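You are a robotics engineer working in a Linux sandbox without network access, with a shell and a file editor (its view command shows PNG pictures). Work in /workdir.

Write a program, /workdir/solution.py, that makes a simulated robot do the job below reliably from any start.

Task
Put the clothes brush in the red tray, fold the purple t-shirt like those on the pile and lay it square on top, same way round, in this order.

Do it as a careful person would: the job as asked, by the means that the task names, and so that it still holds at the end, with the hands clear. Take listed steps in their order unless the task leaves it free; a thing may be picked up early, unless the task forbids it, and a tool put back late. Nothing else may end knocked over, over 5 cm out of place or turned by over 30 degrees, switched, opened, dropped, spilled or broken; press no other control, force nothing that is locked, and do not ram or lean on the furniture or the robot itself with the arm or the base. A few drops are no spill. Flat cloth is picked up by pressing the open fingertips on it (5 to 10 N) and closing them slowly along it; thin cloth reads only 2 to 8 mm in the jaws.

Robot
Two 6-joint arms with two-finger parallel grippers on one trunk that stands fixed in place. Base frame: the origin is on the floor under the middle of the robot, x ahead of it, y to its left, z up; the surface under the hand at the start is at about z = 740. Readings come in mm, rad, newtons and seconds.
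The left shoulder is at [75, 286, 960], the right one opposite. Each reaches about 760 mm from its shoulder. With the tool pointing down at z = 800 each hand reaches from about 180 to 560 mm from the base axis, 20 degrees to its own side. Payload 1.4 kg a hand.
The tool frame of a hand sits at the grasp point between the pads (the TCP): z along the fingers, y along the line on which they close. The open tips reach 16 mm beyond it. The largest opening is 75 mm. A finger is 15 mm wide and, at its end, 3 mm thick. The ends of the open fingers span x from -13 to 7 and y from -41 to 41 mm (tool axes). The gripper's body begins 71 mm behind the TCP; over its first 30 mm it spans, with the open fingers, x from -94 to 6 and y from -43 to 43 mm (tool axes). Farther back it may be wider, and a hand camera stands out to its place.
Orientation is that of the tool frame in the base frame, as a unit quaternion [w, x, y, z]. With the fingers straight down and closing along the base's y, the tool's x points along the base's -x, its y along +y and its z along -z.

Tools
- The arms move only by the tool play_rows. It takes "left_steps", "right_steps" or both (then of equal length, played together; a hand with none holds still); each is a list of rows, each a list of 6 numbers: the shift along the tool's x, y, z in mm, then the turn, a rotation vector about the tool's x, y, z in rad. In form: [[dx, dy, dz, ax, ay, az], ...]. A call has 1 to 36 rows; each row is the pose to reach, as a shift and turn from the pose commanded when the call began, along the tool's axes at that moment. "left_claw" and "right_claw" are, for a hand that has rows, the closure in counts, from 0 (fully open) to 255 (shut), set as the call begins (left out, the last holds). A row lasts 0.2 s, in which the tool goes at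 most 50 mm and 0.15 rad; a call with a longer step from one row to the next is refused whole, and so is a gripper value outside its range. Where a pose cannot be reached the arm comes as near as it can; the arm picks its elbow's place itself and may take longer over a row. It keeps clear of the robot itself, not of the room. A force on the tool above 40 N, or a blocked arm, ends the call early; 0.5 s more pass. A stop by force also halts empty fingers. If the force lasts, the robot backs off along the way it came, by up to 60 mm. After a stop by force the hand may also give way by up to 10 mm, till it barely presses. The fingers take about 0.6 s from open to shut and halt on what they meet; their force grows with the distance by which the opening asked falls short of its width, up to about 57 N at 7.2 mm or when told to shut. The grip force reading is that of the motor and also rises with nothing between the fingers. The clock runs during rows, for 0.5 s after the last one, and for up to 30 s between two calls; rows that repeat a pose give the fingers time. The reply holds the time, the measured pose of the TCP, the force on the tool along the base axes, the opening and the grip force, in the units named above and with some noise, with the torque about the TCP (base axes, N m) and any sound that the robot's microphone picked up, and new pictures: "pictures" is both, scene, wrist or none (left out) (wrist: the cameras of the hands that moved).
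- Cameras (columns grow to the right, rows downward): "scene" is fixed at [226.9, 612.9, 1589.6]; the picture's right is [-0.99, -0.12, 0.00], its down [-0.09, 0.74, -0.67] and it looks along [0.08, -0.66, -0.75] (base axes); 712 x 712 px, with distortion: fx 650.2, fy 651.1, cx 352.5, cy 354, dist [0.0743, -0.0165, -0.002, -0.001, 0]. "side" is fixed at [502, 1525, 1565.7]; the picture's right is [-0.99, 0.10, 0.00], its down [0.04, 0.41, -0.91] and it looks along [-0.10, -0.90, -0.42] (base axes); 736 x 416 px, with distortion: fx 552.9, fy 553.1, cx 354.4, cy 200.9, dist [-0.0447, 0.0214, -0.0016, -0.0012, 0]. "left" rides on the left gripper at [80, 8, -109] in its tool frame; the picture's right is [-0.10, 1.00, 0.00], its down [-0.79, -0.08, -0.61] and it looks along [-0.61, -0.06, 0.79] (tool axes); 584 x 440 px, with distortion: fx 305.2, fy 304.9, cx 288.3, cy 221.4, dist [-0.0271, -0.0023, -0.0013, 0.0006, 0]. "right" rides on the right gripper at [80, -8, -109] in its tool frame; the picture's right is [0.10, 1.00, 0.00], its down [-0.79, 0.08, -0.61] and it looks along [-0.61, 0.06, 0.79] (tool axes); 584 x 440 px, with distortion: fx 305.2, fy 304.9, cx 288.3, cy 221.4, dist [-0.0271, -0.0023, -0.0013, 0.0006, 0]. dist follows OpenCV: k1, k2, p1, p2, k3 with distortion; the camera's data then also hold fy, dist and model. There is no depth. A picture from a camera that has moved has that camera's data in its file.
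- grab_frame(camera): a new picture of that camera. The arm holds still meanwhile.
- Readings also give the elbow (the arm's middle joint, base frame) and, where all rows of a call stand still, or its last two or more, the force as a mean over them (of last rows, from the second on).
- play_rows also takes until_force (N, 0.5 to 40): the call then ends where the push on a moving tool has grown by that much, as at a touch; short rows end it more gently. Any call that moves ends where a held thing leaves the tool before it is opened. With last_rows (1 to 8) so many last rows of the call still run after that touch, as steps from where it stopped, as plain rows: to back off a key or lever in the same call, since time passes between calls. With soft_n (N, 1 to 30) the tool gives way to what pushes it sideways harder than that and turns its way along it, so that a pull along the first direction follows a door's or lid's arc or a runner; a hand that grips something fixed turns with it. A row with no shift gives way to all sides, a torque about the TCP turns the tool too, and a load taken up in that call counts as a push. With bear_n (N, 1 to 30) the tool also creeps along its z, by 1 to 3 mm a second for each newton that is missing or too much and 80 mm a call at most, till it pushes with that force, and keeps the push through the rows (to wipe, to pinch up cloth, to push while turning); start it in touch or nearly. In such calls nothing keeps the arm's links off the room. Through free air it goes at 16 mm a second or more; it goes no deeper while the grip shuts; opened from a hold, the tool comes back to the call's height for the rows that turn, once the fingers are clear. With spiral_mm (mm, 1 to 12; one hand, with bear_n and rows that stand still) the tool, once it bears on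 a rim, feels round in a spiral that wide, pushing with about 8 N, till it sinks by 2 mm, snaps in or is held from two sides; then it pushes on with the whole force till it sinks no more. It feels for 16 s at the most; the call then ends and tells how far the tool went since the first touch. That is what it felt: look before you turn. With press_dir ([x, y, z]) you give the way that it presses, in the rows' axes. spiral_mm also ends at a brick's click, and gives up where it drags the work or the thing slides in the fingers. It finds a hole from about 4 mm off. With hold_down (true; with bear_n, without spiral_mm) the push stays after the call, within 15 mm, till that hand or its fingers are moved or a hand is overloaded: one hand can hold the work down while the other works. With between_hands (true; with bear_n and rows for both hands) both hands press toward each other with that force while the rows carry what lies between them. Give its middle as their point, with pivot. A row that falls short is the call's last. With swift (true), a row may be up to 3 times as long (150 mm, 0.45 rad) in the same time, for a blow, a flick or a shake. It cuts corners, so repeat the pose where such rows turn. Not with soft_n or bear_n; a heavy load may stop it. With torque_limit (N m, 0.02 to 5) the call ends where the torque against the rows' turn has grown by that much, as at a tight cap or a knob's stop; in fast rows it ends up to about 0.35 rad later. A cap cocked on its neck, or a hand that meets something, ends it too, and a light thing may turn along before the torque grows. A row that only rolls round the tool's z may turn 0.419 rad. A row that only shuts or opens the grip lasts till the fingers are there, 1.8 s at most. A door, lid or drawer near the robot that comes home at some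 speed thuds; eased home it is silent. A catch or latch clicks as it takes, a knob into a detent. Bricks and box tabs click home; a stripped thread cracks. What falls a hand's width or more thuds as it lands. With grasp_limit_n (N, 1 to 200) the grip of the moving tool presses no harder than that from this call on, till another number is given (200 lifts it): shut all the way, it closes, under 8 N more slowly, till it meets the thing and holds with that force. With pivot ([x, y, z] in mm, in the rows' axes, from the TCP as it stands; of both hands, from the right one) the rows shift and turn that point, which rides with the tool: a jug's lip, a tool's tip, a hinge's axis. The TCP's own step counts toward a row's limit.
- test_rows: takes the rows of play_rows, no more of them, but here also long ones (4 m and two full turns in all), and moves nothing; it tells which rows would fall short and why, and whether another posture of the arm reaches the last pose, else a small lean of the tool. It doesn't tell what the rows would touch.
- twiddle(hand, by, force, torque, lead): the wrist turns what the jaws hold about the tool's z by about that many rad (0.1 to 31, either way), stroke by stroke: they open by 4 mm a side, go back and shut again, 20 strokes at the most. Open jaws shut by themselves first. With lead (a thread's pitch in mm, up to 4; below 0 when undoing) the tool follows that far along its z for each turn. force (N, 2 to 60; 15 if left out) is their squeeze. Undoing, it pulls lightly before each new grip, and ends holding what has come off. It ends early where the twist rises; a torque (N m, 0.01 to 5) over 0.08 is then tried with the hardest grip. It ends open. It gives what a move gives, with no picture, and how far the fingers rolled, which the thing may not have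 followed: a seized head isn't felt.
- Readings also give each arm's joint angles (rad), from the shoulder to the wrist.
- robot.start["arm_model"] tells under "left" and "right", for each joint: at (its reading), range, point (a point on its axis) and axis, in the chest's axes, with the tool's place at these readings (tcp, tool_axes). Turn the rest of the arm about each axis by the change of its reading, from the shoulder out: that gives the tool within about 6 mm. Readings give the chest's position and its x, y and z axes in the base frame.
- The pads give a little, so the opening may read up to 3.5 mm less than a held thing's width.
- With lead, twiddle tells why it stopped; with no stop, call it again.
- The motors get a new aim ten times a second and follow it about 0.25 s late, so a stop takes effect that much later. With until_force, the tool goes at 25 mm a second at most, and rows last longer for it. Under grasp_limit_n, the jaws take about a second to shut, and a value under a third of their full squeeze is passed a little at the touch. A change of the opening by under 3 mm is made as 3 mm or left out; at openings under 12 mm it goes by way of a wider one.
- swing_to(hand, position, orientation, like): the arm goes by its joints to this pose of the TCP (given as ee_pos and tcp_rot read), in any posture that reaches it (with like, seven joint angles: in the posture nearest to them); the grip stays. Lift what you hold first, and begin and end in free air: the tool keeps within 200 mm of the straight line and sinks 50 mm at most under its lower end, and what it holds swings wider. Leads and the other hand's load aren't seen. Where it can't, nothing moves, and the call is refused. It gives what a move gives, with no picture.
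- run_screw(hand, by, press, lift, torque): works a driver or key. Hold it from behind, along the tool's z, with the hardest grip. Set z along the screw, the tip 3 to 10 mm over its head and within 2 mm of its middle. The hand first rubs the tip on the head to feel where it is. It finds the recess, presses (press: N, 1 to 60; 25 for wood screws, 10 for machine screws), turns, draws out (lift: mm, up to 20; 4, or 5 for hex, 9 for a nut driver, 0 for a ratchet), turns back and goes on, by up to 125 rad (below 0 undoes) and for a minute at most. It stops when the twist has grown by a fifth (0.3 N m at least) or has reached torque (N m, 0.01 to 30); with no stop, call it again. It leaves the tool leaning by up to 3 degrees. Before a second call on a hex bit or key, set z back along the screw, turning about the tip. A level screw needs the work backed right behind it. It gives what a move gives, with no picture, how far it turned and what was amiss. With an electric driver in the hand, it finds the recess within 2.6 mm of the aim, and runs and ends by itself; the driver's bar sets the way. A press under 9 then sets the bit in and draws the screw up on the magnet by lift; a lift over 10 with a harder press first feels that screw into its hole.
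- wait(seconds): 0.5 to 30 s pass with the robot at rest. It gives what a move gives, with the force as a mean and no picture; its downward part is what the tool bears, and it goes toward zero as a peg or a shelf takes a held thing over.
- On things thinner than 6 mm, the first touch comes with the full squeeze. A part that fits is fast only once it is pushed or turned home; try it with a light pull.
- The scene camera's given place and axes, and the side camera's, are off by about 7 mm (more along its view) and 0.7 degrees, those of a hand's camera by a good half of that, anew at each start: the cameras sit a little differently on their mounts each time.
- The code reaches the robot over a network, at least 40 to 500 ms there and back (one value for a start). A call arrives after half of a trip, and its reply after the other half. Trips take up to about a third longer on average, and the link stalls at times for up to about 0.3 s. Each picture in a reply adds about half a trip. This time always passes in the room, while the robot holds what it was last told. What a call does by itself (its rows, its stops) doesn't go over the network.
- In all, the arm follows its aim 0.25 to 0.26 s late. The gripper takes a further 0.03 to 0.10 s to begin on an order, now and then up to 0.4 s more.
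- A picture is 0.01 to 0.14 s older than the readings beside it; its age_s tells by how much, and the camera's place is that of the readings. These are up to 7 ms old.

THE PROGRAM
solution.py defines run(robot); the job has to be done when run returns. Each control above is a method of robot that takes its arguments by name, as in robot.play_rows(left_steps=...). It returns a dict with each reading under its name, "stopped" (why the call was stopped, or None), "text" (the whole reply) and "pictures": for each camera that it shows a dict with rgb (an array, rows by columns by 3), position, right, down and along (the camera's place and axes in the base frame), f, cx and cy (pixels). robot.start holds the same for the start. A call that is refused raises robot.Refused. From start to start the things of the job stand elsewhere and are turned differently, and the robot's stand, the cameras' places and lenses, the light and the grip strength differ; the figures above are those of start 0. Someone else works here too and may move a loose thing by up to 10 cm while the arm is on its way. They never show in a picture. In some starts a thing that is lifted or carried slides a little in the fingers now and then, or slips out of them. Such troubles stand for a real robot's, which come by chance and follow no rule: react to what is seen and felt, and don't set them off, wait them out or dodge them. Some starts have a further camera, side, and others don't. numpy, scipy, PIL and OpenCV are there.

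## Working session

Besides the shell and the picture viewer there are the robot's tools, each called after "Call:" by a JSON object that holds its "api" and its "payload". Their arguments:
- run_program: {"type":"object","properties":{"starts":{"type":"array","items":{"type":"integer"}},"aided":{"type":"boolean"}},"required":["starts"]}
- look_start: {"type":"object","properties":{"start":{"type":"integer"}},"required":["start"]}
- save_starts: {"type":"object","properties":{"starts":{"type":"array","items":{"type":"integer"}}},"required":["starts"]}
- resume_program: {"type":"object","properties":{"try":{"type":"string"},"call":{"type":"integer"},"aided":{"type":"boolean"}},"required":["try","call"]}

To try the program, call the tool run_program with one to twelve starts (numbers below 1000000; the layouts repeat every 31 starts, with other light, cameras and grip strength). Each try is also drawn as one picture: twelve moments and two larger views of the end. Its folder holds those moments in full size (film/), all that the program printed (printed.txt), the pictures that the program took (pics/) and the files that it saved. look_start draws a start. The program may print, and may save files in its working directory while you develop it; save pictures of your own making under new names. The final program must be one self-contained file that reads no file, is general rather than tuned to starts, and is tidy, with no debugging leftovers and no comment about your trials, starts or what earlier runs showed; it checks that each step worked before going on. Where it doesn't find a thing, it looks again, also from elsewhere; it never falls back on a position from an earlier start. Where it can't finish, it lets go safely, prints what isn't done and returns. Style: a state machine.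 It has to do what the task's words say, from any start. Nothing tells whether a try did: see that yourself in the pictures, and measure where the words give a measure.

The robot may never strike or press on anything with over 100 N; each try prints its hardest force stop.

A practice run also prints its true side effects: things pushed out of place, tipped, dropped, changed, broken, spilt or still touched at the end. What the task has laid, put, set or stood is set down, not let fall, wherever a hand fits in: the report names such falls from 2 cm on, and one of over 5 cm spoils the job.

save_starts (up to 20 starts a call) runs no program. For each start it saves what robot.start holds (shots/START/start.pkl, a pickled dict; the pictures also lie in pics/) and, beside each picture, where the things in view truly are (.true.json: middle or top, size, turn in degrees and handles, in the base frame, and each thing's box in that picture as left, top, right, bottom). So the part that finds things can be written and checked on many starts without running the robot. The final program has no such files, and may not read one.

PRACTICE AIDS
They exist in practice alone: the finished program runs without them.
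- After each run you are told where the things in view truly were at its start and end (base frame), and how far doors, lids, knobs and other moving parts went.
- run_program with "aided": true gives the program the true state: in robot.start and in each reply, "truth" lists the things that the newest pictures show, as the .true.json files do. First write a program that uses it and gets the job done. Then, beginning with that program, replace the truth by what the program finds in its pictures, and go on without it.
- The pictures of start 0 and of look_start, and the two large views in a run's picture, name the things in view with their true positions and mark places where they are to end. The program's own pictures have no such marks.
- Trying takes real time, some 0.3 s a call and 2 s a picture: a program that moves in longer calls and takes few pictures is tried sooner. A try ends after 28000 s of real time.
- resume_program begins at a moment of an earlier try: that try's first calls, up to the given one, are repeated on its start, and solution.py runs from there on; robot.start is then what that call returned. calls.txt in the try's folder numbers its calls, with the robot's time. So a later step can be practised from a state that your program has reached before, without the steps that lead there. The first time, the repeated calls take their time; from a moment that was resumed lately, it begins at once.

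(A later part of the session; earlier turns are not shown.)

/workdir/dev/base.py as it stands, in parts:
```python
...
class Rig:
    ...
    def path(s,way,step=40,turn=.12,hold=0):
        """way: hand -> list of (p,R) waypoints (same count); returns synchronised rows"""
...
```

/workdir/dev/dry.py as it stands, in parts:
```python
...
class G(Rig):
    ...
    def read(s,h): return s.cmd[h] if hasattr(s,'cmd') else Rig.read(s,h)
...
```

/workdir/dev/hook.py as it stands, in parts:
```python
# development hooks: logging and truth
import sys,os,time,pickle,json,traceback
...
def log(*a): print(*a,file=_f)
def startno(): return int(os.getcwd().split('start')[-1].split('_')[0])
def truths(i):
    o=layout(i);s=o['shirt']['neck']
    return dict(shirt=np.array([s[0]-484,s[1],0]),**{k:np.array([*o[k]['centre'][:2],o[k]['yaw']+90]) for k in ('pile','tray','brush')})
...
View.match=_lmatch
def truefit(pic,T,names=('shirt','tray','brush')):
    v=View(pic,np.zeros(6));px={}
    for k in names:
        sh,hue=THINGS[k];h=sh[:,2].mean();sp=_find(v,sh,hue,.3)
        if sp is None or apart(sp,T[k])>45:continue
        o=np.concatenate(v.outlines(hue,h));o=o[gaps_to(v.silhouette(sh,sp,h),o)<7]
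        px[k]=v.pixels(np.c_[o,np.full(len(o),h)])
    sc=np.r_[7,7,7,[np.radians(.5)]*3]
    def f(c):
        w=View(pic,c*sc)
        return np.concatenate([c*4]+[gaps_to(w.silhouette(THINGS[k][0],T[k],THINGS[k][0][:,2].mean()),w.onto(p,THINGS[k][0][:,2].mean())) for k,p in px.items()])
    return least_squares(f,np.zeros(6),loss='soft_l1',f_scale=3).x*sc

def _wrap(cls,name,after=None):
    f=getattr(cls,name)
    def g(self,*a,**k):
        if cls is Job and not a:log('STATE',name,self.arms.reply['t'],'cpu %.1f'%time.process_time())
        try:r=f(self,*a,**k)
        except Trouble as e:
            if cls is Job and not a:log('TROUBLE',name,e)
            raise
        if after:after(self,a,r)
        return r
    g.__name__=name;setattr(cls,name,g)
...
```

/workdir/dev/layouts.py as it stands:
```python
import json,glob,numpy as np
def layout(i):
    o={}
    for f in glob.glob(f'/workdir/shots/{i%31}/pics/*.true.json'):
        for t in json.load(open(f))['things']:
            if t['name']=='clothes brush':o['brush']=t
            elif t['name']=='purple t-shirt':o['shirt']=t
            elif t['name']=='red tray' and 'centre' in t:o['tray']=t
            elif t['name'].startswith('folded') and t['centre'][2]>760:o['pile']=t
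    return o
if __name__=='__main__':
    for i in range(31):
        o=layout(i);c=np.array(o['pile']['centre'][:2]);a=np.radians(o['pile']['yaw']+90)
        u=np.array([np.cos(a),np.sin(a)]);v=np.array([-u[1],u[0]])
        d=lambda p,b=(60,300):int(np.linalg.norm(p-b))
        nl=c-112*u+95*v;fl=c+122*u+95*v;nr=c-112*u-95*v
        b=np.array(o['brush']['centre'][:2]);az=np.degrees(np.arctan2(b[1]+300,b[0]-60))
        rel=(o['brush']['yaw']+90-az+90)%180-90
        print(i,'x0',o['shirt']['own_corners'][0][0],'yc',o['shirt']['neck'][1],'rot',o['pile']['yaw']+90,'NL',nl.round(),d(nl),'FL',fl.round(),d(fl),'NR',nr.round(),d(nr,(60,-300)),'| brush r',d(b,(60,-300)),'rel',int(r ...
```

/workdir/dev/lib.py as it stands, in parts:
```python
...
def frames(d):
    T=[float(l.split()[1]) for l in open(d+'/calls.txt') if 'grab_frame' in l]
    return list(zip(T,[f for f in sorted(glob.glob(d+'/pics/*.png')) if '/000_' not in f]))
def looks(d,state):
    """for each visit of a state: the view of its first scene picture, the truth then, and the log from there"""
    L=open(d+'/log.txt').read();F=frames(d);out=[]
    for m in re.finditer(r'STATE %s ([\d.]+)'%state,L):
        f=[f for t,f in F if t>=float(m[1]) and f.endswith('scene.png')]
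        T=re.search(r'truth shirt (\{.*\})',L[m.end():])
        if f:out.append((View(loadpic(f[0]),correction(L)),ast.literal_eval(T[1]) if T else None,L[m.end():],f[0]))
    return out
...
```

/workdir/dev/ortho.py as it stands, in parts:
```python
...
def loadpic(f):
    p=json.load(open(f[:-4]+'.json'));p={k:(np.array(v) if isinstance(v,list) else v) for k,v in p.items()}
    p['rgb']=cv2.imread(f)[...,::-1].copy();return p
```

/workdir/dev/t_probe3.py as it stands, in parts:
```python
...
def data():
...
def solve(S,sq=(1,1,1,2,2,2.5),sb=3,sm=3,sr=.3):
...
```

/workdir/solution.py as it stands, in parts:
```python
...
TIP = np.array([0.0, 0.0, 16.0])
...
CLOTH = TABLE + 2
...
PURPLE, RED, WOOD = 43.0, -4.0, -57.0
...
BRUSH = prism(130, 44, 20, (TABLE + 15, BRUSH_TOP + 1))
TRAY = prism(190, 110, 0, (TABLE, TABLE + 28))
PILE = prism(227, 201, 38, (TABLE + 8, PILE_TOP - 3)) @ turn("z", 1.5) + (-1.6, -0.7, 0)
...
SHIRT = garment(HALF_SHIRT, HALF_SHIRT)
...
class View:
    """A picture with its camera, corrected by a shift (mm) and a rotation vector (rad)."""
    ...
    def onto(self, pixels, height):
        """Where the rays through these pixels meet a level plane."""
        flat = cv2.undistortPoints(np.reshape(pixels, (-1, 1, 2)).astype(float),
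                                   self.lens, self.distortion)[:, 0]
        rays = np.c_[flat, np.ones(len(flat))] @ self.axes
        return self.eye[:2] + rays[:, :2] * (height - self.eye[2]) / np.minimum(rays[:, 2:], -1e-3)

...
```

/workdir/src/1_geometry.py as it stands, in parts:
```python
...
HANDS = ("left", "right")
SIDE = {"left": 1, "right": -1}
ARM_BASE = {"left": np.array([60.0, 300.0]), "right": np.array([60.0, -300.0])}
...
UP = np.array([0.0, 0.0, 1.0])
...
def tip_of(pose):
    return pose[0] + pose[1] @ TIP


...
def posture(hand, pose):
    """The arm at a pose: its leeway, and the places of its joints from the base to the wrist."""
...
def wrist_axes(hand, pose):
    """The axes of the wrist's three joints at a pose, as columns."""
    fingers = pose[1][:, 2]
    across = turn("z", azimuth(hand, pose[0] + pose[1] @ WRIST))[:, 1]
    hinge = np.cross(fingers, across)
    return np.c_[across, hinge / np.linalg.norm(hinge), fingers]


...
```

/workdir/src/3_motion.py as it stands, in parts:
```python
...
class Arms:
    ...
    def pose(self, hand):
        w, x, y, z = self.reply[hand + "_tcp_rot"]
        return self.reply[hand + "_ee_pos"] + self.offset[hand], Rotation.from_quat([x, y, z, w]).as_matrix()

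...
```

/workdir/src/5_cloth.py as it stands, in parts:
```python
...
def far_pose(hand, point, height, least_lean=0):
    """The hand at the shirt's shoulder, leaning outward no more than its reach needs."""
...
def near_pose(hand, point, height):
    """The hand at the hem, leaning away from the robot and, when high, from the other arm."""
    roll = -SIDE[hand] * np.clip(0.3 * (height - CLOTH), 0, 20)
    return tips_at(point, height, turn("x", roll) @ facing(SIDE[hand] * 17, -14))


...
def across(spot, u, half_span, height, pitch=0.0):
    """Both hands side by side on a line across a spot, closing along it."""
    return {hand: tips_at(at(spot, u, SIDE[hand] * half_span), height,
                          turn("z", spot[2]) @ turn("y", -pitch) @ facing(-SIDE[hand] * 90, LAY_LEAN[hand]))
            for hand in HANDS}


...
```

```bash
cd /workdir; cat > dev/t_wr2.py <<'E'
import sys,pickle;sys.path.insert(0,'/workdir/dev')
from lib import *
out=pickle.load(open('/workdir/view/wr.pkl','rb'));np.set_printoptions(precision=2)
for h in HANDS:
    R=[r[h] for r in out if h in r and r[h]['k']>90]
    W=np.degrees([r['pose'][1].T@r['c'][3:] for r in R]);D=np.array([r['pose'][1].T@r['c'][:3] for r in R])
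    print(h,'rot mean',W.mean(0),'sd',W.std(0),' shift mean',D.mean(0),'sd',D.std(0));print(np.corrcoef(np.c_[W,D].T))
    X=np.c_[W,np.ones(len(W))];B=np.linalg.lstsq(X,D,rcond=None)[0];print(B.T,(D-X@B).std(0))
    print('axes',np.mean([r['pose'][1].T@wrist_axes(h,r['pose']) for r in R],0))
for r in out[-12:]:print(r['d'][-4:],*[(h[0],r[h]['k'],r[h]['c'][:3].round(0),np.degrees(r[h]['w']).round(1)) for h in HANDS if h in r])
import pickle
s=pickle.load(open(glob.glob('/workdir/shots/*/start.pkl')[0],'rb'));print(s['arm_model']['left']);print([k for k in s])
E
python3 dev/t_wr2.py
```

```text
left rot mean [-0.32 -0.54 -0.59] sd [1.7  1.72 2.96]  shift mean [-1.36  0.27  0.82] sd [4.95 5.51 4.55]
[[ 1.   -0.17 -0.11  0.66 -0.66  0.04]
 [-0.17  1.   -0.44 -0.25  0.61 -0.09]
 [-0.11 -0.44  1.   -0.15  0.04  0.29]
 [ 0.66 -0.25 -0.15  1.   -0.67 -0.33]
 [-0.66  0.61  0.04 -0.67  1.    0.08]
 [ 0.04 -0.09  0.29 -0.33  0.08  1.  ]]
[[ 1.75 -0.64 -0.3  -1.33]
 [-1.68  2.05  0.5   1.13]
 [ 0.23  0.18  0.5   1.29]] [3.58 2.79 4.33]
axes [[-0.87 -0.43 -0.  ]
 [ 0.42 -0.88 -0.  ]
 [-0.13  0.    1.  ]]
right rot mean [ 0.18 -1.15 -0.34] sd [2.07 1.33 1.79]  shift mean [ 1.39 -1.43  0.8 ] sd [7.26 6.64 5.35]
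[[ 1.    0.32 -0.   -0.81 -0.8  -0.07]
 [ 0.32  1.    0.14 -0.43 -0.64 -0.3 ]
 [-0.    0.14  1.    0.05 -0.01 -0.21]
 [-0.81 -0.43  0.05  1.    0.71 -0.11]
 [-0.8  -0.64 -0.01  0.71  1.    0.29]
 [-0.07 -0.3  -0.21 -0.11  0.29  1.  ]]
[[-2.61 -1.11  0.31  0.69]
 [-2.12 -2.19  0.2  -3.5 ]
 [ 0.06 -1.14 -0.51 -0.69]] [4.02 2.9  5.02]
axes [[ 0.91 -0.36  0.  ]
 [ 0.35  0.92  0.  ]
 [ 0.15 -0.    1.  ]]
2074 ('l', np.int64(166), array([ 2., -0., -5.]), array([-0.5,  2.3,  4. ])) ('r', np.int64(163), array([-7.,  6., -1.]), array([-2.7, -1.7,  1.1]))
2075 ('l', np.int64(154), array([ 3., -1., -1.]), array([-0.6,  0.1, -5.8])) ('r', np.int64(166), array([ 2.,  6., -6.]), array([-1.3,  0.7, -2.5]))
2076 ('l', np.int64(177), array([-2.,  7., -5.]), array([2.3, 1.1, 3.5])) ('r', np.int64(159), array([-8.,  0.,  7.]), array([-1.1,  0.3,  2.3]))
2077 ('l', np.int64(151), array([ 1.,  3., -4.]), array([-0.8, -1.1, -0.5])) ('r', np.int64(157), array([-5.,  5.,  4.]), array([-1.9, -1.4, -0.6]))
2078 ('l', np.int64(161), array([ 1., -2., -3.]), array([-1.5,  0.7, -4.6])) ('r', np.int64(175), array([ 4., -8., -1.]), array([ 2.5, -0.9, -3.2]))
2079 ('l', np.int64(178), array([ 3.,  7., -6.]), array([ 0.8, -1.2, -1.7])) ('r', np.int64(168), array([-7., -3.,  7.]), array([-0.1, -1.1, -1. ]))
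2080 ('l', np.int64(150), array([ 2., -0.,  2.]), array([ 0.5, -0. , -1.6])) ('r', np.int64(153), array([ 1., -1.,  4.]), array([ 0.6, -2. ,  0.3]))
2081 ('l', np.int64(172), array([1., 6., 1.]), array([ 1.2, -0. , -0.2])) ('r', np.int64(166), array([-4.,  3., -3.]), array([-1.3, -0.9,  1.6]))
2082 ('l', np.int64(160), array([ 3.,  3., -1.]), array([0.6, 4.3, 5.7])) ('r', np.int64(163), array([-2., -4., -1.]), array([ 0.3, -0.6,  3.1]))
2083 ('l', np.int64(157), array([-1., -5.,  3.]), array([-0.6,  3.2, -2.4])) ('r', np.int64(175), array([  3., -11.,   4.]), array([ 1.4,  0.5, -0.4]))
2084 ('l', np.int64(156), array([ -5., -12.,   4.]), array([-5. ,  2.4,  1.7])) ('r', np.int64(163), array([ 2., -1., -8.]), array([-0.2,  1.2, -0.2]))
2085 ('l', np.int64(159), array([-3., -1.,  5.]), array([ 0.8,  0.2, -3.6])) ('r', np.int64(167), array([-4.,  3., -4.]), array([-1.6, -0.8, -2.3]))
{'at': [0.75608, 0.27192, 0.0, 1.45351, 1.41372, 1.5619, 0.75259], 'range': [[-2.58309, 3.01942], [-1.53589, 2.05949], [0.0, 0.0], [0.03491, 3.05433], [-1.53589, 1.53589], [0.03491, 3.10669], [-2.05949, 2.05949]], 'point': [[60.0, 300.0, -40.9], [74.5, 286.3, 0.0], [74.5, 286.3, 0.0], [126.1, 237.6, 254.3], [309.0, 65.2, 275.8], [337.8, 38.0, 201.9], [309.0, 64.8, 166.5]], 'axis': [[0.0, 0.0, -1.0], [0.6861, 0.7275, 0.0], [0.0, 0.0, 0.0], [0.6861, 0.7275, 0.0], [0.6861, 0.7275, 0.0], [0.7275, -0.6861, 0.0023], [0.0044, 0.0081, 1.0]], 'slides': [False, False, False, False, False, False, False], 'tcp': [264.4, 63.9, 35.7], 'tool_axes': [[-1.0, 0.0035, 0.0044], [0.0034, 1.0, -0.0081], [-0.0044, -0.0081, -1.0]]}
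['stopped', 'text', 't', 'left_ee_pos', 'left_tcp_rot', 'left_contact_force', 'left_moment', 'left_gripper_width', 'left_grasp_force', 'left_joint angles', 'left_elbow', 'right_ee_pos', 'right_tcp_rot', 'right_contact_force', 'right_moment', 'right_gripper_width', 'right_grasp_force', 'right_joint angles', 'right_elbow', 'chest position', 'chest axes', 'pictures', 'arm_model']
```

```bash
cd /workdir; cat > dev/t_wr3.py <<'E'
import sys,pickle;sys.path.insert(0,'/workdir/dev')
from lib import *
out=pickle.load(open('/workdir/view/wr.pkl','rb'));np.set_printoptions(precision=2)
def jac(h,pose,point=None):
    p=pose[0] if point is None else point;A=wrist_axes(h,pose);J=posture(h,pose)[1]
    ax=[UP,A[:,0],A[:,0],A[:,0],A[:,1],A[:,2]];pt=[np.r_[ARM_BASE[h],0],J[1],J[2],J[3],J[4],J[4]]
    return np.array([np.r_[np.cross(a,p-q)*np.pi/180,a] for a,q in zip(ax,pt)]).T
def contacts(d):
    L=open(d+'/log.txt').read();m=re.search(r"calib \[.*?\] \[.*?\] (\{.*?\}) ",L)
    if not m:return []
    off=dict(zip(HANDS,[np.array(x.split(','),float) for x in re.findall(r'\[(.*?)\]',m[1])]));res=[];n=0
    for c in re.split(r'\n\[\d+\] ',L):
        who=c.split(' ')[0];T={m[1]:(np.array(m[2].split(),float),np.array(m[3].split(','),float)) for m in re.finditer(r'(left|right) tip \[(.*?)\] off.*F \[(.*?)\] w',c)}
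        if who.startswith('move<move<pinch') and len(T)==2 and int(re.search(r'rows=(\d+)',c)[1])<7:
            for h,(t,F) in T.items():
                if 'fold_onto' in who:k='mid';P=across(np.r_[t[0],t[1]-SIDE[h]*55,0],0,55,746)[h]
                elif 'fold_side' in who and t[0]>500:k='far';P=far_pose(h,t,742)
                elif 'fold_side' in who:k='near';P=near_pose(h,t,742)
                else:continue
                res.append((h,k,P,t[2]-off[h][2]-7*abs(P[1][2,0]),off[h][2],F[2]))
    return res
if __name__=='__main__':
  for h in HANDS:
    R=[r for r in out if h in r and r[h]['k']>90]
    Q=np.array([np.linalg.solve(jac(h,r[h]['pose']),np.r_[r[h]['c'][:3],np.degrees(r[h]['c'][3:])]) for r in R])
    print(h,'mean',Q.mean(0),'sd',Q.std(0));print(np.corrcoef(Q.T))
    for kind in ('near','far','mid'):
        X=[];Y=[]
        for r,q in zip(R,Q):
            for hh,k,P,z,o,F in contacts(r['d']):
                if hh==h and k==kind:X.append(np.r_[np.degrees(r[h]['w']),1,(jac(h,P,tip_of(P))@q)[2],o]);Y.append(z)
        X=np.array(X);Y=np.array(Y);B=np.linalg.lstsq(X[:,:4],Y,rcond=None)[0]
        print('  ',kind,len(Y),'raw mean %.1f sd %.1f'%(Y.mean(),Y.std()),'| with touch offset sd %.1f'%(Y+X[:,5]).std(),'| on wrist',B,'resid %.1f'%(Y-X[:,:4]@B).std(),'| joint model corr %.2f sd %.1f'%(np.corrcoef(Y,X[:,4])[0,1],(Y+X[:,4]).std()))
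E
python3 dev/t_wr3.py
```

```text
left mean [-0.07  0.08 -0.08  0.08  0.63 -0.64] sd [1.2  1.44 2.05 2.41 1.54 2.92]
[[ 1.    0.39 -0.08  0.43 -0.66  0.17]
 [ 0.39  1.   -0.84  0.77  0.24  0.54]
 [-0.08 -0.84  1.   -0.87 -0.46 -0.37]
 [ 0.43  0.77 -0.87  1.    0.13  0.25]
 [-0.66  0.24 -0.46  0.13  1.    0.22]
 [ 0.17  0.54 -0.37  0.25  0.22  1.  ]]Traceback (most recent call last):
  File "/workdir/dev/t_wr3.py", line 30, in <module>
    for hh,k,P,z,o,F in contacts(r['d']):
                        ~~~~~~~~^^^^^^^^
  File "/workdir/dev/t_wr3.py", line 9, in contacts
    L=open(d+'/log.txt').read();m=re.search(r"calib \[.*?\] \[.*?\] (\{.*?\}) ",L)
      ~~~~^^^^^^^^^^^^^^
FileNotFoundError: [Errno 2] No such file or directory: '/workdir/runs/026_start2051/log.txt'
```

```bash
cd /workdir; sed -i "s|^def contacts(d):|def contacts(d):\n    if not os.path.exists(d+'/log.txt'):return []|" dev/t_wr3.py; python3 dev/t_wr3.py
```

```text
left mean [-0.07  0.08 -0.08  0.08  0.63 -0.64] sd [1.2  1.44 2.05 2.41 1.54 2.92]
[[ 1.    0.39 -0.08  0.43 -0.66  0.17]
 [ 0.39  1.   -0.84  0.77  0.24  0.54]
 [-0.08 -0.84  1.   -0.87 -0.46 -0.37]
 [ 0.43  0.77 -0.87  1.    0.13  0.25]
 [-0.66  0.24 -0.46  0.13  1.    0.22]
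 [ 0.17  0.54 -0.37  0.25  0.22  1.  ]]
   near 21 raw mean 743.2 sd 1.6 | with touch offset sd 3.8 | on wrist [ -0.15   0.64   0.12 742.84] resid 1.1 | joint model corr -0.47 sd 3.4
   far 21 raw mean 743.3 sd 4.7 | with touch offset sd 5.0 | on wrist [  2.34  -0.02   0.05 743.5 ] resid 1.0 | joint model corr -0.82 sd 5.3
   mid 21 raw mean 742.4 sd 2.4 | with touch offset sd 4.2 | on wrist [  1.16   0.79   0.06 741.99] resid 0.6 | joint model corr -0.57 sd 4.3
right mean [ 0.57 -0.77  1.05 -0.62 -1.12  0.27] sd [1.29 2.07 3.35 3.57 1.15 2.3 ]
[[ 1.   -0.53  0.49 -0.68 -0.48  0.62]
 [-0.53  1.   -0.92  0.83 -0.25 -0.56]
 [ 0.49 -0.92  1.   -0.93  0.23  0.48]
 [-0.68  0.83 -0.93  1.   -0.07 -0.5 ]
 [-0.48 -0.25  0.23 -0.07  1.   -0.12]
 [ 0.62 -0.56  0.48 -0.5  -0.12  1.  ]]
   near 21 raw mean 744.6 sd 1.4 | with touch offset sd 3.0 | on wrist [  0.09  -0.31   0.02 744.31] resid 1.3 | joint model corr -0.31 sd 6.6
   far 21 raw mean 743.2 sd 5.7 | with touch offset sd 3.7 | on wrist [  2.72  -0.04  -0.11 743.76] resid 1.1 | joint model corr -0.69 sd 7.9
   mid 21 raw mean 743.2 sd 2.0 | with touch offset sd 2.0 | on wrist [  0.89   0.05   0.05 743.45] resid 0.6 | joint model corr -0.42 sd 6.6
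```

```bash
cd /workdir; for r in 017 018 019 020 021 022 023 024 025 027 028 029; do n=$(ls -d runs/${r}_* 2>/dev/null | wc -l); d=$(ls -d runs/${r}_* 2>/dev/null| head -1); [ -n "$d" ] && echo "$r n=$n hands: $(ls $d/pics | grep -v 000_ | grep -E 'left.png|right.png' | head -3 | tr '\n' ' ')" && grep -E "^touch|^calib" $d/log.txt | cut -c1-200 | head -5 | tail -2;  done; grep -B12 -m1 "^touch" $(ls -d runs/023_* | head -1)/log.txt | cut -c1-170;  grep -B8 -m1 "^touch" $(ls -d runs/028_* | head -1)/log.txt | cut -c1-170; grep -A14 "def touch" $(ls -d runs/023_* | head -1)/solution.py;  grep -A14 "def touch" $(ls -d runs/028_* | head -1)/solution.py; grep -E "^\[" $(ls -d runs/023_* | head -1)/log.txt | grep pinch | head
```

```text
017 n=12 hands: 007_left.png 010_left.png 013_left.png 
020 n=12 hands: 114_right.png 128_right.png 
touch ('right', array([ 533.6, -154.8])) 0.17377515745045002 [226.3 334.8]
calib [-1.9  1.4 -1.6] [ 0.1  0.2 -0.2] {'left': array([-0.4, -1.4, -2.3]), 'right': array([0.9, 1. , 0.2])}
021 n=12 hands: 
touch ('right', array([ 520.1, -146.1])) 1.7737751574504728 [373.  353.8]
calib [ 1.8 -2.5  0.4] [-0.1  0.1 -0.4] {'left': array([-0.5, -1.9,  2.8]), 'right': array([0.1, 2.7, 1.1])}
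022 n=12 hands: 028_right.png 046_left.png 115_right.png 
touch ('right', array([ 522.5, -151.3])) 0.07377515745042729 [199.9 341.7]
calib [ 0.6 -3.2 -0.8] [-0.1 -0.1 -0. ] {'left': array([-0.9,  8.9, -8.3]), 'right': array([ 0.7, -5.9,  1.5])}
023 n=6 hands: 004_left.png 
024 n=5 hands: 004_left.png 006_left.png 008_left.png 
025 n=12 hands: 004_left.png 017_right.png 033_right.png 
touch ('right', array([576.3,  20.9])) -11.744133716964939 [217.4 390.8]
calib [ 0.1 -3.6  4.5] [-0.6  0.1 -0.1] {'left': array([-0.6,  6.7, -4. ]), 'right': array([  0.6,  -4.5, -10. ])} {'left': array([ 3.6, -0.9, -0.6]), 'right': array([ 3.7, -2.1, -1.1])}
027 n=12 hands: 004_left.png 018_right.png 090_right.png 
touch ('right', array([523.8, -47.1])) -3.6262248425495045 [414.2 328.7]
calib [-0.4 -0.   1.2] [ 0.1  0.  -0.2] {'left': array([-0.8, -0.2, -1.3]), 'right': array([ 0.9,  0.2, -4.9])} {'left': array([-4.9,  2.5,  1.8]), 'right': array([-0.4,  1.1,  0.5])}
028 n=9 hands: 004_left.png 017_right.png 098_right.png 
touch ('right', array([524.7, -64.9])) 2.916727322281531 [187.6 329.7]
calib [ 0.7  7.1 -0.9] [ 0.3 -0.   0. ] {'left': array([-1.5, -4.7, -2.1]), 'right': array([1.3, 2.3, 1.6])} {'left': array([-3.6, -0.6,  1. ]), 'right': array([-2.1, -0.9, -0.7])}
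029 n=12 hands: 005_left.png 021_right.png 100_right.png 
touch ('right', array([ 514.9, -103.6])) 0.9167273222815311 [334.  420.1]
calib [ 3.4 -3.6  3. ] [ 0.3 -0.2 -0.2] {'left': array([ 1.2, -2.5, -2.7]), 'right': array([-2.1,  3.7, -1. ])} {'left': array([-0.6,  2.2,  3.7]), 'right': array([-2.7, -1.6,  0.7])}
[3] move<move<shift<calibrate rows=2 t=8.7 real=1 stop=None
    left tip [192.1  47.2 880. ] off [ 0.4  1.1 -1.2] lag [0. 0. 0.] rot [0.3 0.1 0.1] F [1.0, -2.2, 0.4] w 0.0 44.8
[4] move<move<travel<touch rows=12 t=11.7 real=3 stop=None
    left tip [325.4 132.7 765.4] off [ 1.3 -1.9  1.6] lag [0. 0. 0.] rot [-0.2 -0.1  0.3] F [-3.2, 1.6, 1.6] w 0.0 44.3
[5] move<move<touch<g rows=4 t=13.1 real=6 stop=None
    left tip [325.8 132.2 748. ] off [ 4.9 -3.6 18.2] lag [0. 0. 0.] rot [-0.4 -0.4  0.3] F [1.5, -2.0, 11.2] w 0.0 44.6
[6] move<move<touch<g rows=4 t=14.5 real=9 stop=None
    left tip [323.6 135.3 814.4] off [-0.5  0.7 -4.5] lag [0. 0. 0.] rot [0.1 0.2 0.2] F [2.5, -2.8, -1.0] w 0.0 44.6
touch ('left', array([324.1, 134.6])) -4.23345346365727 [312.7 403. ]
    def touch(self, hand, point):
        """Rest the shut fingertips on the shirt; gives what the camera and the arm make of their place."""
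        arms = self.arms
        pose = showing_pose(hand, point, self.view.eye)
        way = {other: [arms.parking[other]] * 2 for other in HANDS}
        way[hand] = [moved(pose, 70 * UP), moved(pose, 20 * UP)]
        arms.travel(way, claw=SHUT)
        arms.move({hand: [pose, pressed(hand, pose, 14)]}, step=12)
        view, reached = self.glance(), arms.pose(hand)
        arms.move({hand: [pose, moved(pose, 75 * UP)]}, step=30)
        height = pose[0][2] - reached[0][2]
        pixel = view.find_fingertips(moved(reached, height * UP))
        return height, (hand, view.picture, pixel, tip_of(reached))

    def calibrate(self):
    def touch(self, hand, point):
        """Rest the shut fingertips on the shirt; gives what the camera and the arm make of their place."""
        arms = self.arms
        pose = showing_pose(hand, point, self.view.eye)
        arms.travel({hand: [moved(pose, 70 * UP), moved(pose, 20 * UP)]})
        arms.move({hand: [pose, pressed(hand, pose, 14)]}, step=12)
        view, reached = self.glance(), arms.pose(hand)
        arms.move({hand: [pose, moved(pose, 75 * UP)]}, step=30)
        height = pose[0][2] - reached[0][2]
        pixel = view.find_fingertips(moved(reached, height * UP))
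        return height, (hand, view.picture, pixel, tip_of(reached))

    def calibrate(self):
        """Bring the scene camera and the arms' readings into agreement, and see how each hand truly tilts."""
        self.look("shirt")
```

```bash
cd /workdir; cat > dev/t_err.py <<'E'
"""collect true fingertip errors: touches (xyz), pinch contacts (z), hand camera (twist)"""
import sys,pickle;sys.path.insert(0,'/workdir/dev')
from lib import *
from layouts import layout
src=open('/workdir/dev/hook.py').read()
THINGS={'brush':(BRUSH,WOOD),'tray':(TRAY,RED),'shirt':(SHIRT,PURPLE),'pile':(PILE,PURPLE)};_find=View.find
exec(src[src.index('def truths'):src.index('_play=')]);exec(src[src.index('def truefit'):src.index('def _wrap')])
out=pickle.load(open('/workdir/view/wr.pkl','rb'));data=[]
for r in out:
    d=r['d']
    if not os.path.exists(d+'/log.txt'):continue
    L=open(d+'/log.txt').read();n=int(d.split('start')[-1])
    m=re.search(r"calib \[.*?\] \[.*?\] (\{.*?\})",L)
    if not m:continue
    off=dict(zip(HANDS,[np.array(x.split(','),float) for x in re.findall(r'\[(.*?)\]',m[1])]))
    G={};S=open(d+'/solution.py').read();exec(S[:S.index('# development hooks')],G)
    F=[f for t,f in frames(d) if f.endswith('scene.png')];pic=loadpic(F[0]);c=truefit(pic,truths(n));V=View(pic,c)
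    e=dict(d=d,cam=c,pic={k:v for k,v in pic.items() if k!='rgb'},obs=[],hands={h:r[h] for h in HANDS if h in r and r[h]['k']>90},off=off)
    calls=re.split(r'\n\[\d+\] ',L);rd=lambda c:{m[1]:(np.array(m[2].split(),float),np.array(m[3].split(','),float)) for m in re.finditer(r'(left|right) tip \[(.*?)\] off.*F \[(.*?)\] w',c)}
    for i,cl in enumerate(calls):
        m=re.search(r"^touch \('(\w+)', array\(\[(.*?)\]\)\) (\S+) (None|\[.*?\])",cl,re.M);T=rd(cl);who=cl.split(' ')[0]
        if m:
            h=m[1];P=G['showing_pose'](h,np.array(m[2].split(','),float),pic['position']);t,Fo=rd(calls[i-1])[h]
            xy=V.onto(np.array(m[4][1:-1].split(),float),CLOTH+4)[0]-t[:2] if m[4]!='None' else [np.nan]*2
            e['obs'].append((h,'touch',(t-P[1]@TIP,P[1]),np.r_[xy,742+7*abs(P[1][2,0])-t[2]],Fo[2]))
        if who.startswith('move<move<pinch') and len(T)==2 and int(re.search(r'rows=(\d+)',cl)[1])<7:
            for h,(t,Fo) in T.items():
                if 'fold_onto' in who:k='mid';P=across(np.r_[t[0],t[1]-SIDE[h]*55,0],0,55,746)[h]
                elif 'fold_side' in who and t[0]>500:k='far';P=far_pose(h,t,742)
                elif 'fold_side' in who:k='near';P=near_pose(h,t,742)
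                else:continue
                e['obs'].append((h,k,P,np.r_[np.nan,np.nan,742+7*abs(P[1][2,0])-(t[2]-off[h][2])],Fo[2]))
    data.append(e);print(d[-13:],len(e['obs']),list(e['hands']),c[:3],np.degrees(c[3:]))
pickle.dump(data,open('/workdir/view/err.pkl','wb'))
E
time python3 dev/t_err.py | tail -60
```

```text
025_start2039 4 ['left', 'right'] [-2.4 -2.8 10.2] [-0.5 -0.3 -0.2]
025_start2040 4 ['left', 'right'] [ 3.5 -3.6 -1.2] [0.1 0.  0.4]
025_start2041 4 ['left', 'right'] [ -1.8 -10.2   2.5] [-0.1 -0.1  0.1]
025_start2042 4 ['left', 'right'] [ 1.3 10.2  9.4] [-0.2 -0.2 -0.2]
025_start2043 4 ['left', 'right'] [4.2 8.8 3.8] [-0.2  0.5 -0.6]
025_start2044 4 ['left', 'right'] [ 3.3 -1.4 -7.3] [-0.  -0.   0.3]
025_start2045 4 ['left'] [ 4.6 -7.4 -0.7] [ 1.3  0.8 -0.5]
025_start2046 4 ['left', 'right'] [ 4.5 -2.2 -5.7] [-0.3 -0.5  0.3]
025_start2047 4 ['left', 'right'] [10.3  4.3 -0. ] [ 0.   0.1 -0.2]
025_start2048 4 ['left', 'right'] [-0.6 -3.  -5.9] [-0.2  0.7  0.1]
025_start2049 4 ['left', 'right'] [-0.3  5.6 -2.2] [0.2 0.1 0.2]
025_start2050 4 ['left', 'right'] [-2.8 -5.7 -8.2] [ 0.6 -0.4  0.1]
027_start2053 4 ['left', 'right'] [-6.  -4.5 10.6] [-0.   0.1 -0.3]
027_start2054 4 ['left', 'right'] [10.8 -7.9  2.2] [ 0.1 -0.2 -0.1]
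027_start2055 4 ['left', 'right'] [-6.7 -7.5  8.1] [-0.6  0.1 -0.5]
027_start2056 4 ['left', 'right'] [6.2 3.9 0.4] [-0.8  0.  -0.3]
027_start2057 4 ['left', 'right'] [-2.9  3.9 13.5] [-0.2 -0.2 -0.4]
027_start2058 4 ['left', 'right'] [ 6.3  7.5 -3.6] [-0.1 -0.5 -0.1]
027_start2059 4 ['left', 'right'] [-19.6  -0.3   9.4] [-0.7 -0.9 -0.5]
027_start2060 4 ['left', 'right'] [2.7 1.9 6.6] [ 0.1  0.1 -0.5]
027_start2061 4 ['left', 'right'] [ -2.4 -12.    2. ] [0.  0.1 0. ]
027_start2062 4 ['left', 'right'] [2.9 5.1 0.5] [ 0.1  0.1 -0.3]
027_start2063 5 ['left', 'right'] [ 8.  10.9  2.1] [ 0.2 -0.1  0.3]
027_start2064 4 ['left', 'right'] [-13.2  -4.2   8.1] [-0.  -0.2  0.8]
028_start2065 10 ['left', 'right'] [1.5 9.9 2.2] [ 0.3  0.  -0.1]
028_start2066 10 ['left', 'right'] [ 7.5  5.9 -2.2] [-0.2 -0.8 -0.4]
028_start2067 10 ['left', 'right'] [-2.5 -4.9 -1.9] [-0.1 -0.1 -0. ]
028_start2068 10 ['left', 'right'] [-1.2 -2.8 -1.1] [-0.8 -0.6 -0.1]
028_start2069 10 ['left', 'right'] [ 6.1  8.2 -2.8] [0.1 0.2 0.5]
028_start2070 10 ['left', 'right'] [ 1.1  5.1 -2.3] [ 0.4 -0.3 -0.4]
028_start2071 10 ['left', 'right'] [ 5.7 -3.6 -4.5] [-0.1 -0.1 -0.2]
028_start2072 10 ['left', 'right'] [-6.9 -0.3  4.6] [-0.7 -0.2 -0.5]
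028_start2073 10 ['left', 'right'] [-7.8 -2.3  4. ] [-0.1  0.3 -0.2]
029_start2074 10 ['left', 'right'] [ 3.8 -7.3 13.7] [-0.1  0.2 -0.4]
029_start2075 10 ['left', 'right'] [-10.   -3.1  -6.1] [ 0.1 -0.  -0.3]
029_start2076 10 ['left', 'right'] [ 1.6  0.7 -0.4] [ 0.5  0.1 -0.7]
029_start2077 10 ['left', 'right'] [ 2.5 -3.1  2.1] [-0.4 -0.7 -0.3]
029_start2078 10 ['left', 'right'] [-15.7   0.8  -7. ] [-0.4 -0.1  0.3]
029_start2079 10 ['left', 'right'] [-8.6  4.7  7.2] [-0.1  0.3 -1. ]
029_start2080 10 ['left', 'right'] [-1.2 13.6 17.7] [ 0.6 -0.3  0.2]
029_start2081 10 ['left', 'right'] [-13.7   2.8  -3.6] [ 0.4 -0.4  0. ]
029_start2082 10 ['left', 'right'] [3.8 9.  8.4] [-0.2 -0.3 -0.3]
029_start2083 10 ['left', 'right'] [-9.3  5.5 -7.2] [0.1 0.4 0.6]
029_start2084 10 ['left', 'right'] [-3.5 -7.7 -2.8] [-0.4  0.4  0.5]
029_start2085 10 ['left', 'right'] [-1.5  1.   2.8] [-0.9 -1.  -0.2]
real	0m21.347s
user	0m20.954s
sys	0m0.671s
```

```bash
cd /workdir; grep -E "^\[" runs/027_start2053/log.txt | sed -n 15,24p; python3 - <<'E'
s=open('dev/t_err.py').read()
s=s.replace("""if who.startswith('move<move<pinch') and len(T)==2 and int(re.search(r'rows=(\\d+)',cl)[1])<7:""","""if 'pinch' in who and who.startswith('move') and len(T)==2 and calls[i+1].startswith('grip<pinch'):
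            who=calls[i+1].split(' ')[0]""")
open('dev/t_err.py','w').write(s)
E
python3 dev/t_err.py | cut -c1-18 | tr '\n' ' '
cat > dev/t_err2.py <<'E'
import sys,pickle;sys.path.insert(0,'/workdir/dev')
from lib import *
from t_wr3 import jac
np.set_printoptions(precision=2)
data=pickle.load(open('/workdir/view/err.pkl','rb'))
for h in HANDS:
    print(h)
    for kind in ('touch','near','far','mid'):
      for part in ((0,1) if kind=='touch' else (0,)):
        R=[(np.degrees(e['hands'][h]['w']),o[3],o[4]) for e in data if h in e['hands'] for o in e['obs'] if o[0]==h and o[1]==kind and (kind!='touch' or (o[2][0][0]>430)==part)]
        W=np.array([r[0] for r in R]);Y=np.array([r[1] for r in R]);X=np.c_[W,np.ones(len(W))]
        for a in range(3):
            ok=np.isfinite(Y[:,a])
            if ok.sum()<8:continue
            B=np.linalg.lstsq(X[ok],Y[ok,a],rcond=None)[0];print('  ',kind,part,'xyz'[a],ok.sum(),'sd %.1f'%Y[ok,a].std(),B,'resid %.1f'%(Y[ok,a]-X[ok]@B).std())
E
python3 dev/t_err2.py
```

```text
[15] move<travel<touch<g rows=9 t=37.3 real=3 stop=None
[16] move<touch<g<calibrate rows=4 t=38.7 real=14 stop=None
[17] move<touch<g<calibrate rows=4 t=40.3 real=16 stop=None
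[18] move<travel<park<look rows=27 t=46.8 real=8 stop=None
[19] move<travel<pinch<fold_side rows=26 t=53.3 real=8 stop=None
[20] move<pinch<fold_side<g rows=4 t=55.1 real=17 stop=None
[21] grip<pinch<fold_side<g rows=1 t=57.2 real=48 stop=None
[22] move<fold_side<g<<module> rows=10 t=59.8 real=84 stop=None
[23] move<fold_side<g<<module> rows=13 t=63.0 real=60 stop=None
[24] grip<fold_side<g<<module> rows=1 t=64.0 real=13 stop=None
025_start2039 10 [ 025_start2040 10 [ 025_start2041 10 [ 025_start2042 10 [ 025_start2043 10 [ 025_start2044 10 [ 025_start2045 10 [ 025_start2046 10 [ 025_start2047 10 [ 025_start2048 10 [ 025_start2049 10 [ 025_start2050 10 [ 027_start2053 10 [ 027_start2054 10 [ 027_start2055 10 [ 027_start2056 10 [ 027_start2057 10 [ 027_start2058 10 [ 027_start2059 10 [ 027_start2060 10 [ 027_start2061 10 [ 027_start2062 10 [ 027_start2063 11 [ 027_start2064 10 [ 028_start2065 10 [ 028_start2066 10 [ 028_start2067 10 [ 028_start2068 10 [ 028_start2069 10 [ 028_start2070 10 [ 028_start2071 10 [ 028_start2072 10 [ 028_start2073 10 [ 029_start2074 10 [ 029_start2075 10 [ 029_start2076 10 [ 029_start2077 10 [ 029_start2078 10 [ 029_start2079 10 [ 029_start2080 10 [ 029_start2081 10 [ 029_start2082 10 [ 029_start2083 10 [ 029_start2084 10 [ 029_start2085 10 [ left
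   touch 0 x 45 sd 4.0 [1.3  0.86 0.43 0.28] resid 2.1
   touch 0 y 45 sd 6.3 [ 2.39 -0.39 -0.73  0.73] resid 2.9
   touch 0 z 45 sd 2.8 [ 0.14  0.77  0.11 -1.63] resid 2.5
   touch 1 x 45 sd 2.3 [ 0.74  0.16  0.27 -0.36] resid 1.5
   touch 1 y 45 sd 5.1 [ 1.52 -1.09 -0.62  1.02] resid 2.2
   touch 1 z 45 sd 3.4 [-0.64  0.97  0.17 -2.34] resid 2.4
   near 0 z 45 sd 1.7 [ 0.1  -0.75 -0.09 -0.9 ] resid 1.1
   far 0 z 45 sd 4.7 [-2.24  0.03  0.01 -1.36] resid 0.9
   mid 0 z 45 sd 2.6 [-1.13 -0.91  0.01  0.21] resid 0.8
right
   touch 0 x 44 sd 3.6 [ 1.2  -0.34 -0.44  1.41] resid 1.9
   touch 0 y 44 sd 4.9 [-1.86 -0.06  0.08 -1.11] resid 2.5
   touch 0 z 45 sd 4.8 [-1.49  0.46 -0.35 -1.66] resid 3.1
   touch 1 x 44 sd 2.5 [ 0.54  0.09 -0.39  0.33] resid 1.9
   touch 1 y 44 sd 3.8 [-1.18 -0.44  0.25 -1.88] resid 2.6
   touch 1 z 44 sd 4.0 [-1.52  0.19  0.17 -1.51] resid 1.9
   near 0 z 44 sd 1.5 [-0.19  0.54 -0.02 -2.44] resid 1.3
   far 0 z 44 sd 6.2 [-2.73 -0.06  0.04 -1.95] resid 1.0
   mid 0 z 44 sd 2.1 [-0.91  0.01 -0.09 -1.36] resid 0.7
```

```bash
cd /workdir; cat > dev/t_err3.py <<'E'
import sys,pickle;sys.path.insert(0,'/workdir/dev')
from lib import *
from t_wr3 import jac
np.set_printoptions(precision=2)
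data=pickle.load(open('/workdir/view/err.pkl','rb'))
def dq(h,e,C):
    v=e['hands'][h];J=jac(h,v['pose']);rot=np.degrees(v['c'][3:])
    # upper = C @ wrist, and J_rot @ (upper,wrist) = rot
    B=np.r_[C,np.eye(3)];return B@np.linalg.solve(J[3:]@B,rot)
def rows(h,C,b,cache={}):
    out={}
    for e in data:
        if h not in e['hands']:continue
        v=e['hands'][h];key=(e['d'],h)
        if key not in cache:cache[key]=(jac(h,v['pose']),[(o[1],jac(h,o[2],tip_of(o[2]))[:3],o[3]) for o in e['obs'] if o[0]==h])
        J,O=cache[key];B=np.r_[C,np.eye(3)];q=B@np.linalg.solve(J[3:]@B,np.degrees(v['c'][3:]))
        out.setdefault('cam',[]).append(v['c'][:3]-J[:3]@q)
        for k,Jo,y in O:out.setdefault(k,[]).append(y-Jo@q)
    return {k:np.array(v) for k,v in out.items()}
SD=dict(cam=(4,4,5),touch=(2,2,1.2),near=(1,1,1),far=(1,1,1),mid=(1,1,1))
def res(h,C):
    r=rows(h,C,0);r=np.concatenate([((v-np.nanmean(v,0))/SD[k]).ravel() for k,v in r.items()]);return r[np.isfinite(r)]
import warnings;warnings.simplefilter('ignore')
def report(h,C):
    for k,v in rows(h,C,0).items():print('   ',k,np.nanmean(v,0),np.nanstd(v,0))
for h in HANDS:
    print(h,'wrist only');report(h,np.zeros((3,3)))
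    C=least_squares(lambda c:res(h,c.reshape(3,3)),np.zeros(9),loss='soft_l1').x.reshape(3,3);print(C);report(h,C)
mir=lambda C,h:C if h=='left' else np.diag([-1,1,1])@C@np.diag([1,-1,-1])
C=least_squares(lambda c:np.concatenate([res(h,mir(c.reshape(3,3),h)) for h in HANDS]),np.zeros(9),loss='soft_l1').x.reshape(3,3);print('mirrored\n',C)
for h in HANDS:print(h);report(h,mir(C,h))
E
python3 dev/t_err3.py
```

```text
left wrist only
    cam [ 0.11 -0.21 -0.89] [8.76 5.54 5.2 ]
    touch [-0.   -1.12 -1.11] [9.35 6.75 2.66]
    near [  nan   nan -0.57] [ nan  nan 1.95]
    far [  nan   nan -1.26] [ nan  nan 1.53]
    mid [ nan  nan 0.29] [ nan  nan 1.16]
[[ 0.19 -0.47 -0.09]
 [ 0.46  0.05  0.04]
 [-0.81 -0.18 -0.08]]
    cam [ 0.85  0.74 -1.08] [3.28 3.99 5.84]
    touch [-0.05  0.67 -1.19] [2.78 3.85 1.92]
    near [  nan   nan -0.67] [ nan  nan 1.26]
    far [  nan   nan -1.37] [ nan  nan 1.02]
    mid [ nan  nan 0.15] [ nan  nan 0.75]
right wrist only
    cam [-5.08  0.66  0.51] [10.6   5.33  5.66]
    touch [-1.89  1.81  0.18] [10.01  4.72  2.4 ]
    far [  nan   nan -1.52] [ nan  nan 1.63]
    near [  nan   nan -1.14] [ nan  nan 2.35]
    mid [  nan   nan -0.85] [ nan  nan 1.29]
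[[-0.15 -0.44 -0.03]
 [ 0.44 -0.02 -0.05]
 [-0.79  0.13  0.11]]
    cam [-1.32 -1.12  0.29] [4.72 4.7  6.04]
    touch [ 0.43 -2.23 -0.55] [2.68 3.76 1.7 ]
    far [  nan   nan -2.32] [nan nan 1.1]
    near [  nan   nan -1.61] [nan nan 1.6]
    mid [  nan   nan -1.39] [ nan  nan 0.71]
mirrored
 [[ 0.17 -0.47 -0.08]
 [ 0.45  0.03  0.05]
 [-0.79 -0.14 -0.09]]
left
    cam [ 1.02  0.7  -1.05] [3.22 4.1  5.87]
    touch [ 0.12  0.71 -1.22] [2.96 3.72 1.94]
    near [  nan   nan -0.69] [ nan  nan 1.27]
    far [  nan   nan -1.42] [ nan  nan 0.99]
    mid [ nan  nan 0.12] [ nan  nan 0.76]
right
    cam [-1.18 -1.27  0.33] [4.62 4.56 6.01]
    touch [ 0.51 -2.43 -0.51] [2.65 3.95 1.71]
    far [  nan   nan -2.27] [ nan  nan 1.11]
    near [  nan   nan -1.56] [ nan  nan 1.61]
    mid [  nan   nan -1.34] [ nan  nan 0.69]
```

```bash
cd /workdir; cat >> dev/t_err3.py <<'E'
A=[]
for e in data:
    if len(e['hands'])<2:continue
    r=[];
    for h in HANDS:
        q=dq(h,e,mir(C,h));r+=[o[3]-jac(h,o[2],tip_of(o[2]))[:3]@q for o in e['obs'] if o[0]==h and o[1]=='touch' and np.isfinite(o[3][0])]
    if len(r)==4:A.append(np.r_[np.array(r).T.ravel(),[(e['hands'][h]['c'][:3]-jac(h,e['hands'][h]['pose'])[:3]@dq(h,e,mir(C,h)))[a] for a in (0,1) for h in HANDS]])
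A=np.array(A);print(len(A),A.std(0))
print('x',np.corrcoef(A[:,[0,1,2,3,12,13]].T),'y',np.corrcoef(A[:,[4,5,6,7,14,15]].T),'z',np.corrcoef(A[:,8:12].T),sep='\n')
E
python3 dev/t_err3.py | tail -24
```

```text
    touch [ 0.51 -2.43 -0.51] [2.65 3.95 1.71]
    far [  nan   nan -2.27] [ nan  nan 1.11]
    near [  nan   nan -1.56] [ nan  nan 1.61]
    mid [  nan   nan -1.34] [ nan  nan 0.69]
44 [1.92 3.68 2.21 2.88 3.83 3.65 2.84 4.4  2.02 1.55 1.68 1.54 3.25 4.62 4.14 4.56]
x
[[ 1.    0.45  0.04  0.17  0.01  0.08]
 [ 0.45  1.    0.   -0.07  0.01 -0.03]
 [ 0.04  0.    1.    0.34 -0.08 -0.06]
 [ 0.17 -0.07  0.34  1.   -0.1   0.49]
 [ 0.01  0.01 -0.08 -0.1   1.   -0.09]
 [ 0.08 -0.03 -0.06  0.49 -0.09  1.  ]]
y
[[ 1.   -0.12  0.02  0.04  0.52  0.06]
 [-0.12  1.    0.01  0.03 -0.51 -0.14]
 [ 0.02  0.01  1.   -0.11  0.23  0.06]
 [ 0.04  0.03 -0.11  1.    0.06 -0.4 ]
 [ 0.52 -0.51  0.23  0.06  1.    0.13]
 [ 0.06 -0.14  0.06 -0.4   0.13  1.  ]]
z
[[ 1.    0.79 -0.69 -0.45]
 [ 0.79  1.   -0.65 -0.51]
 [-0.69 -0.65  1.    0.7 ]
 [-0.45 -0.51  0.7   1.  ]]
```

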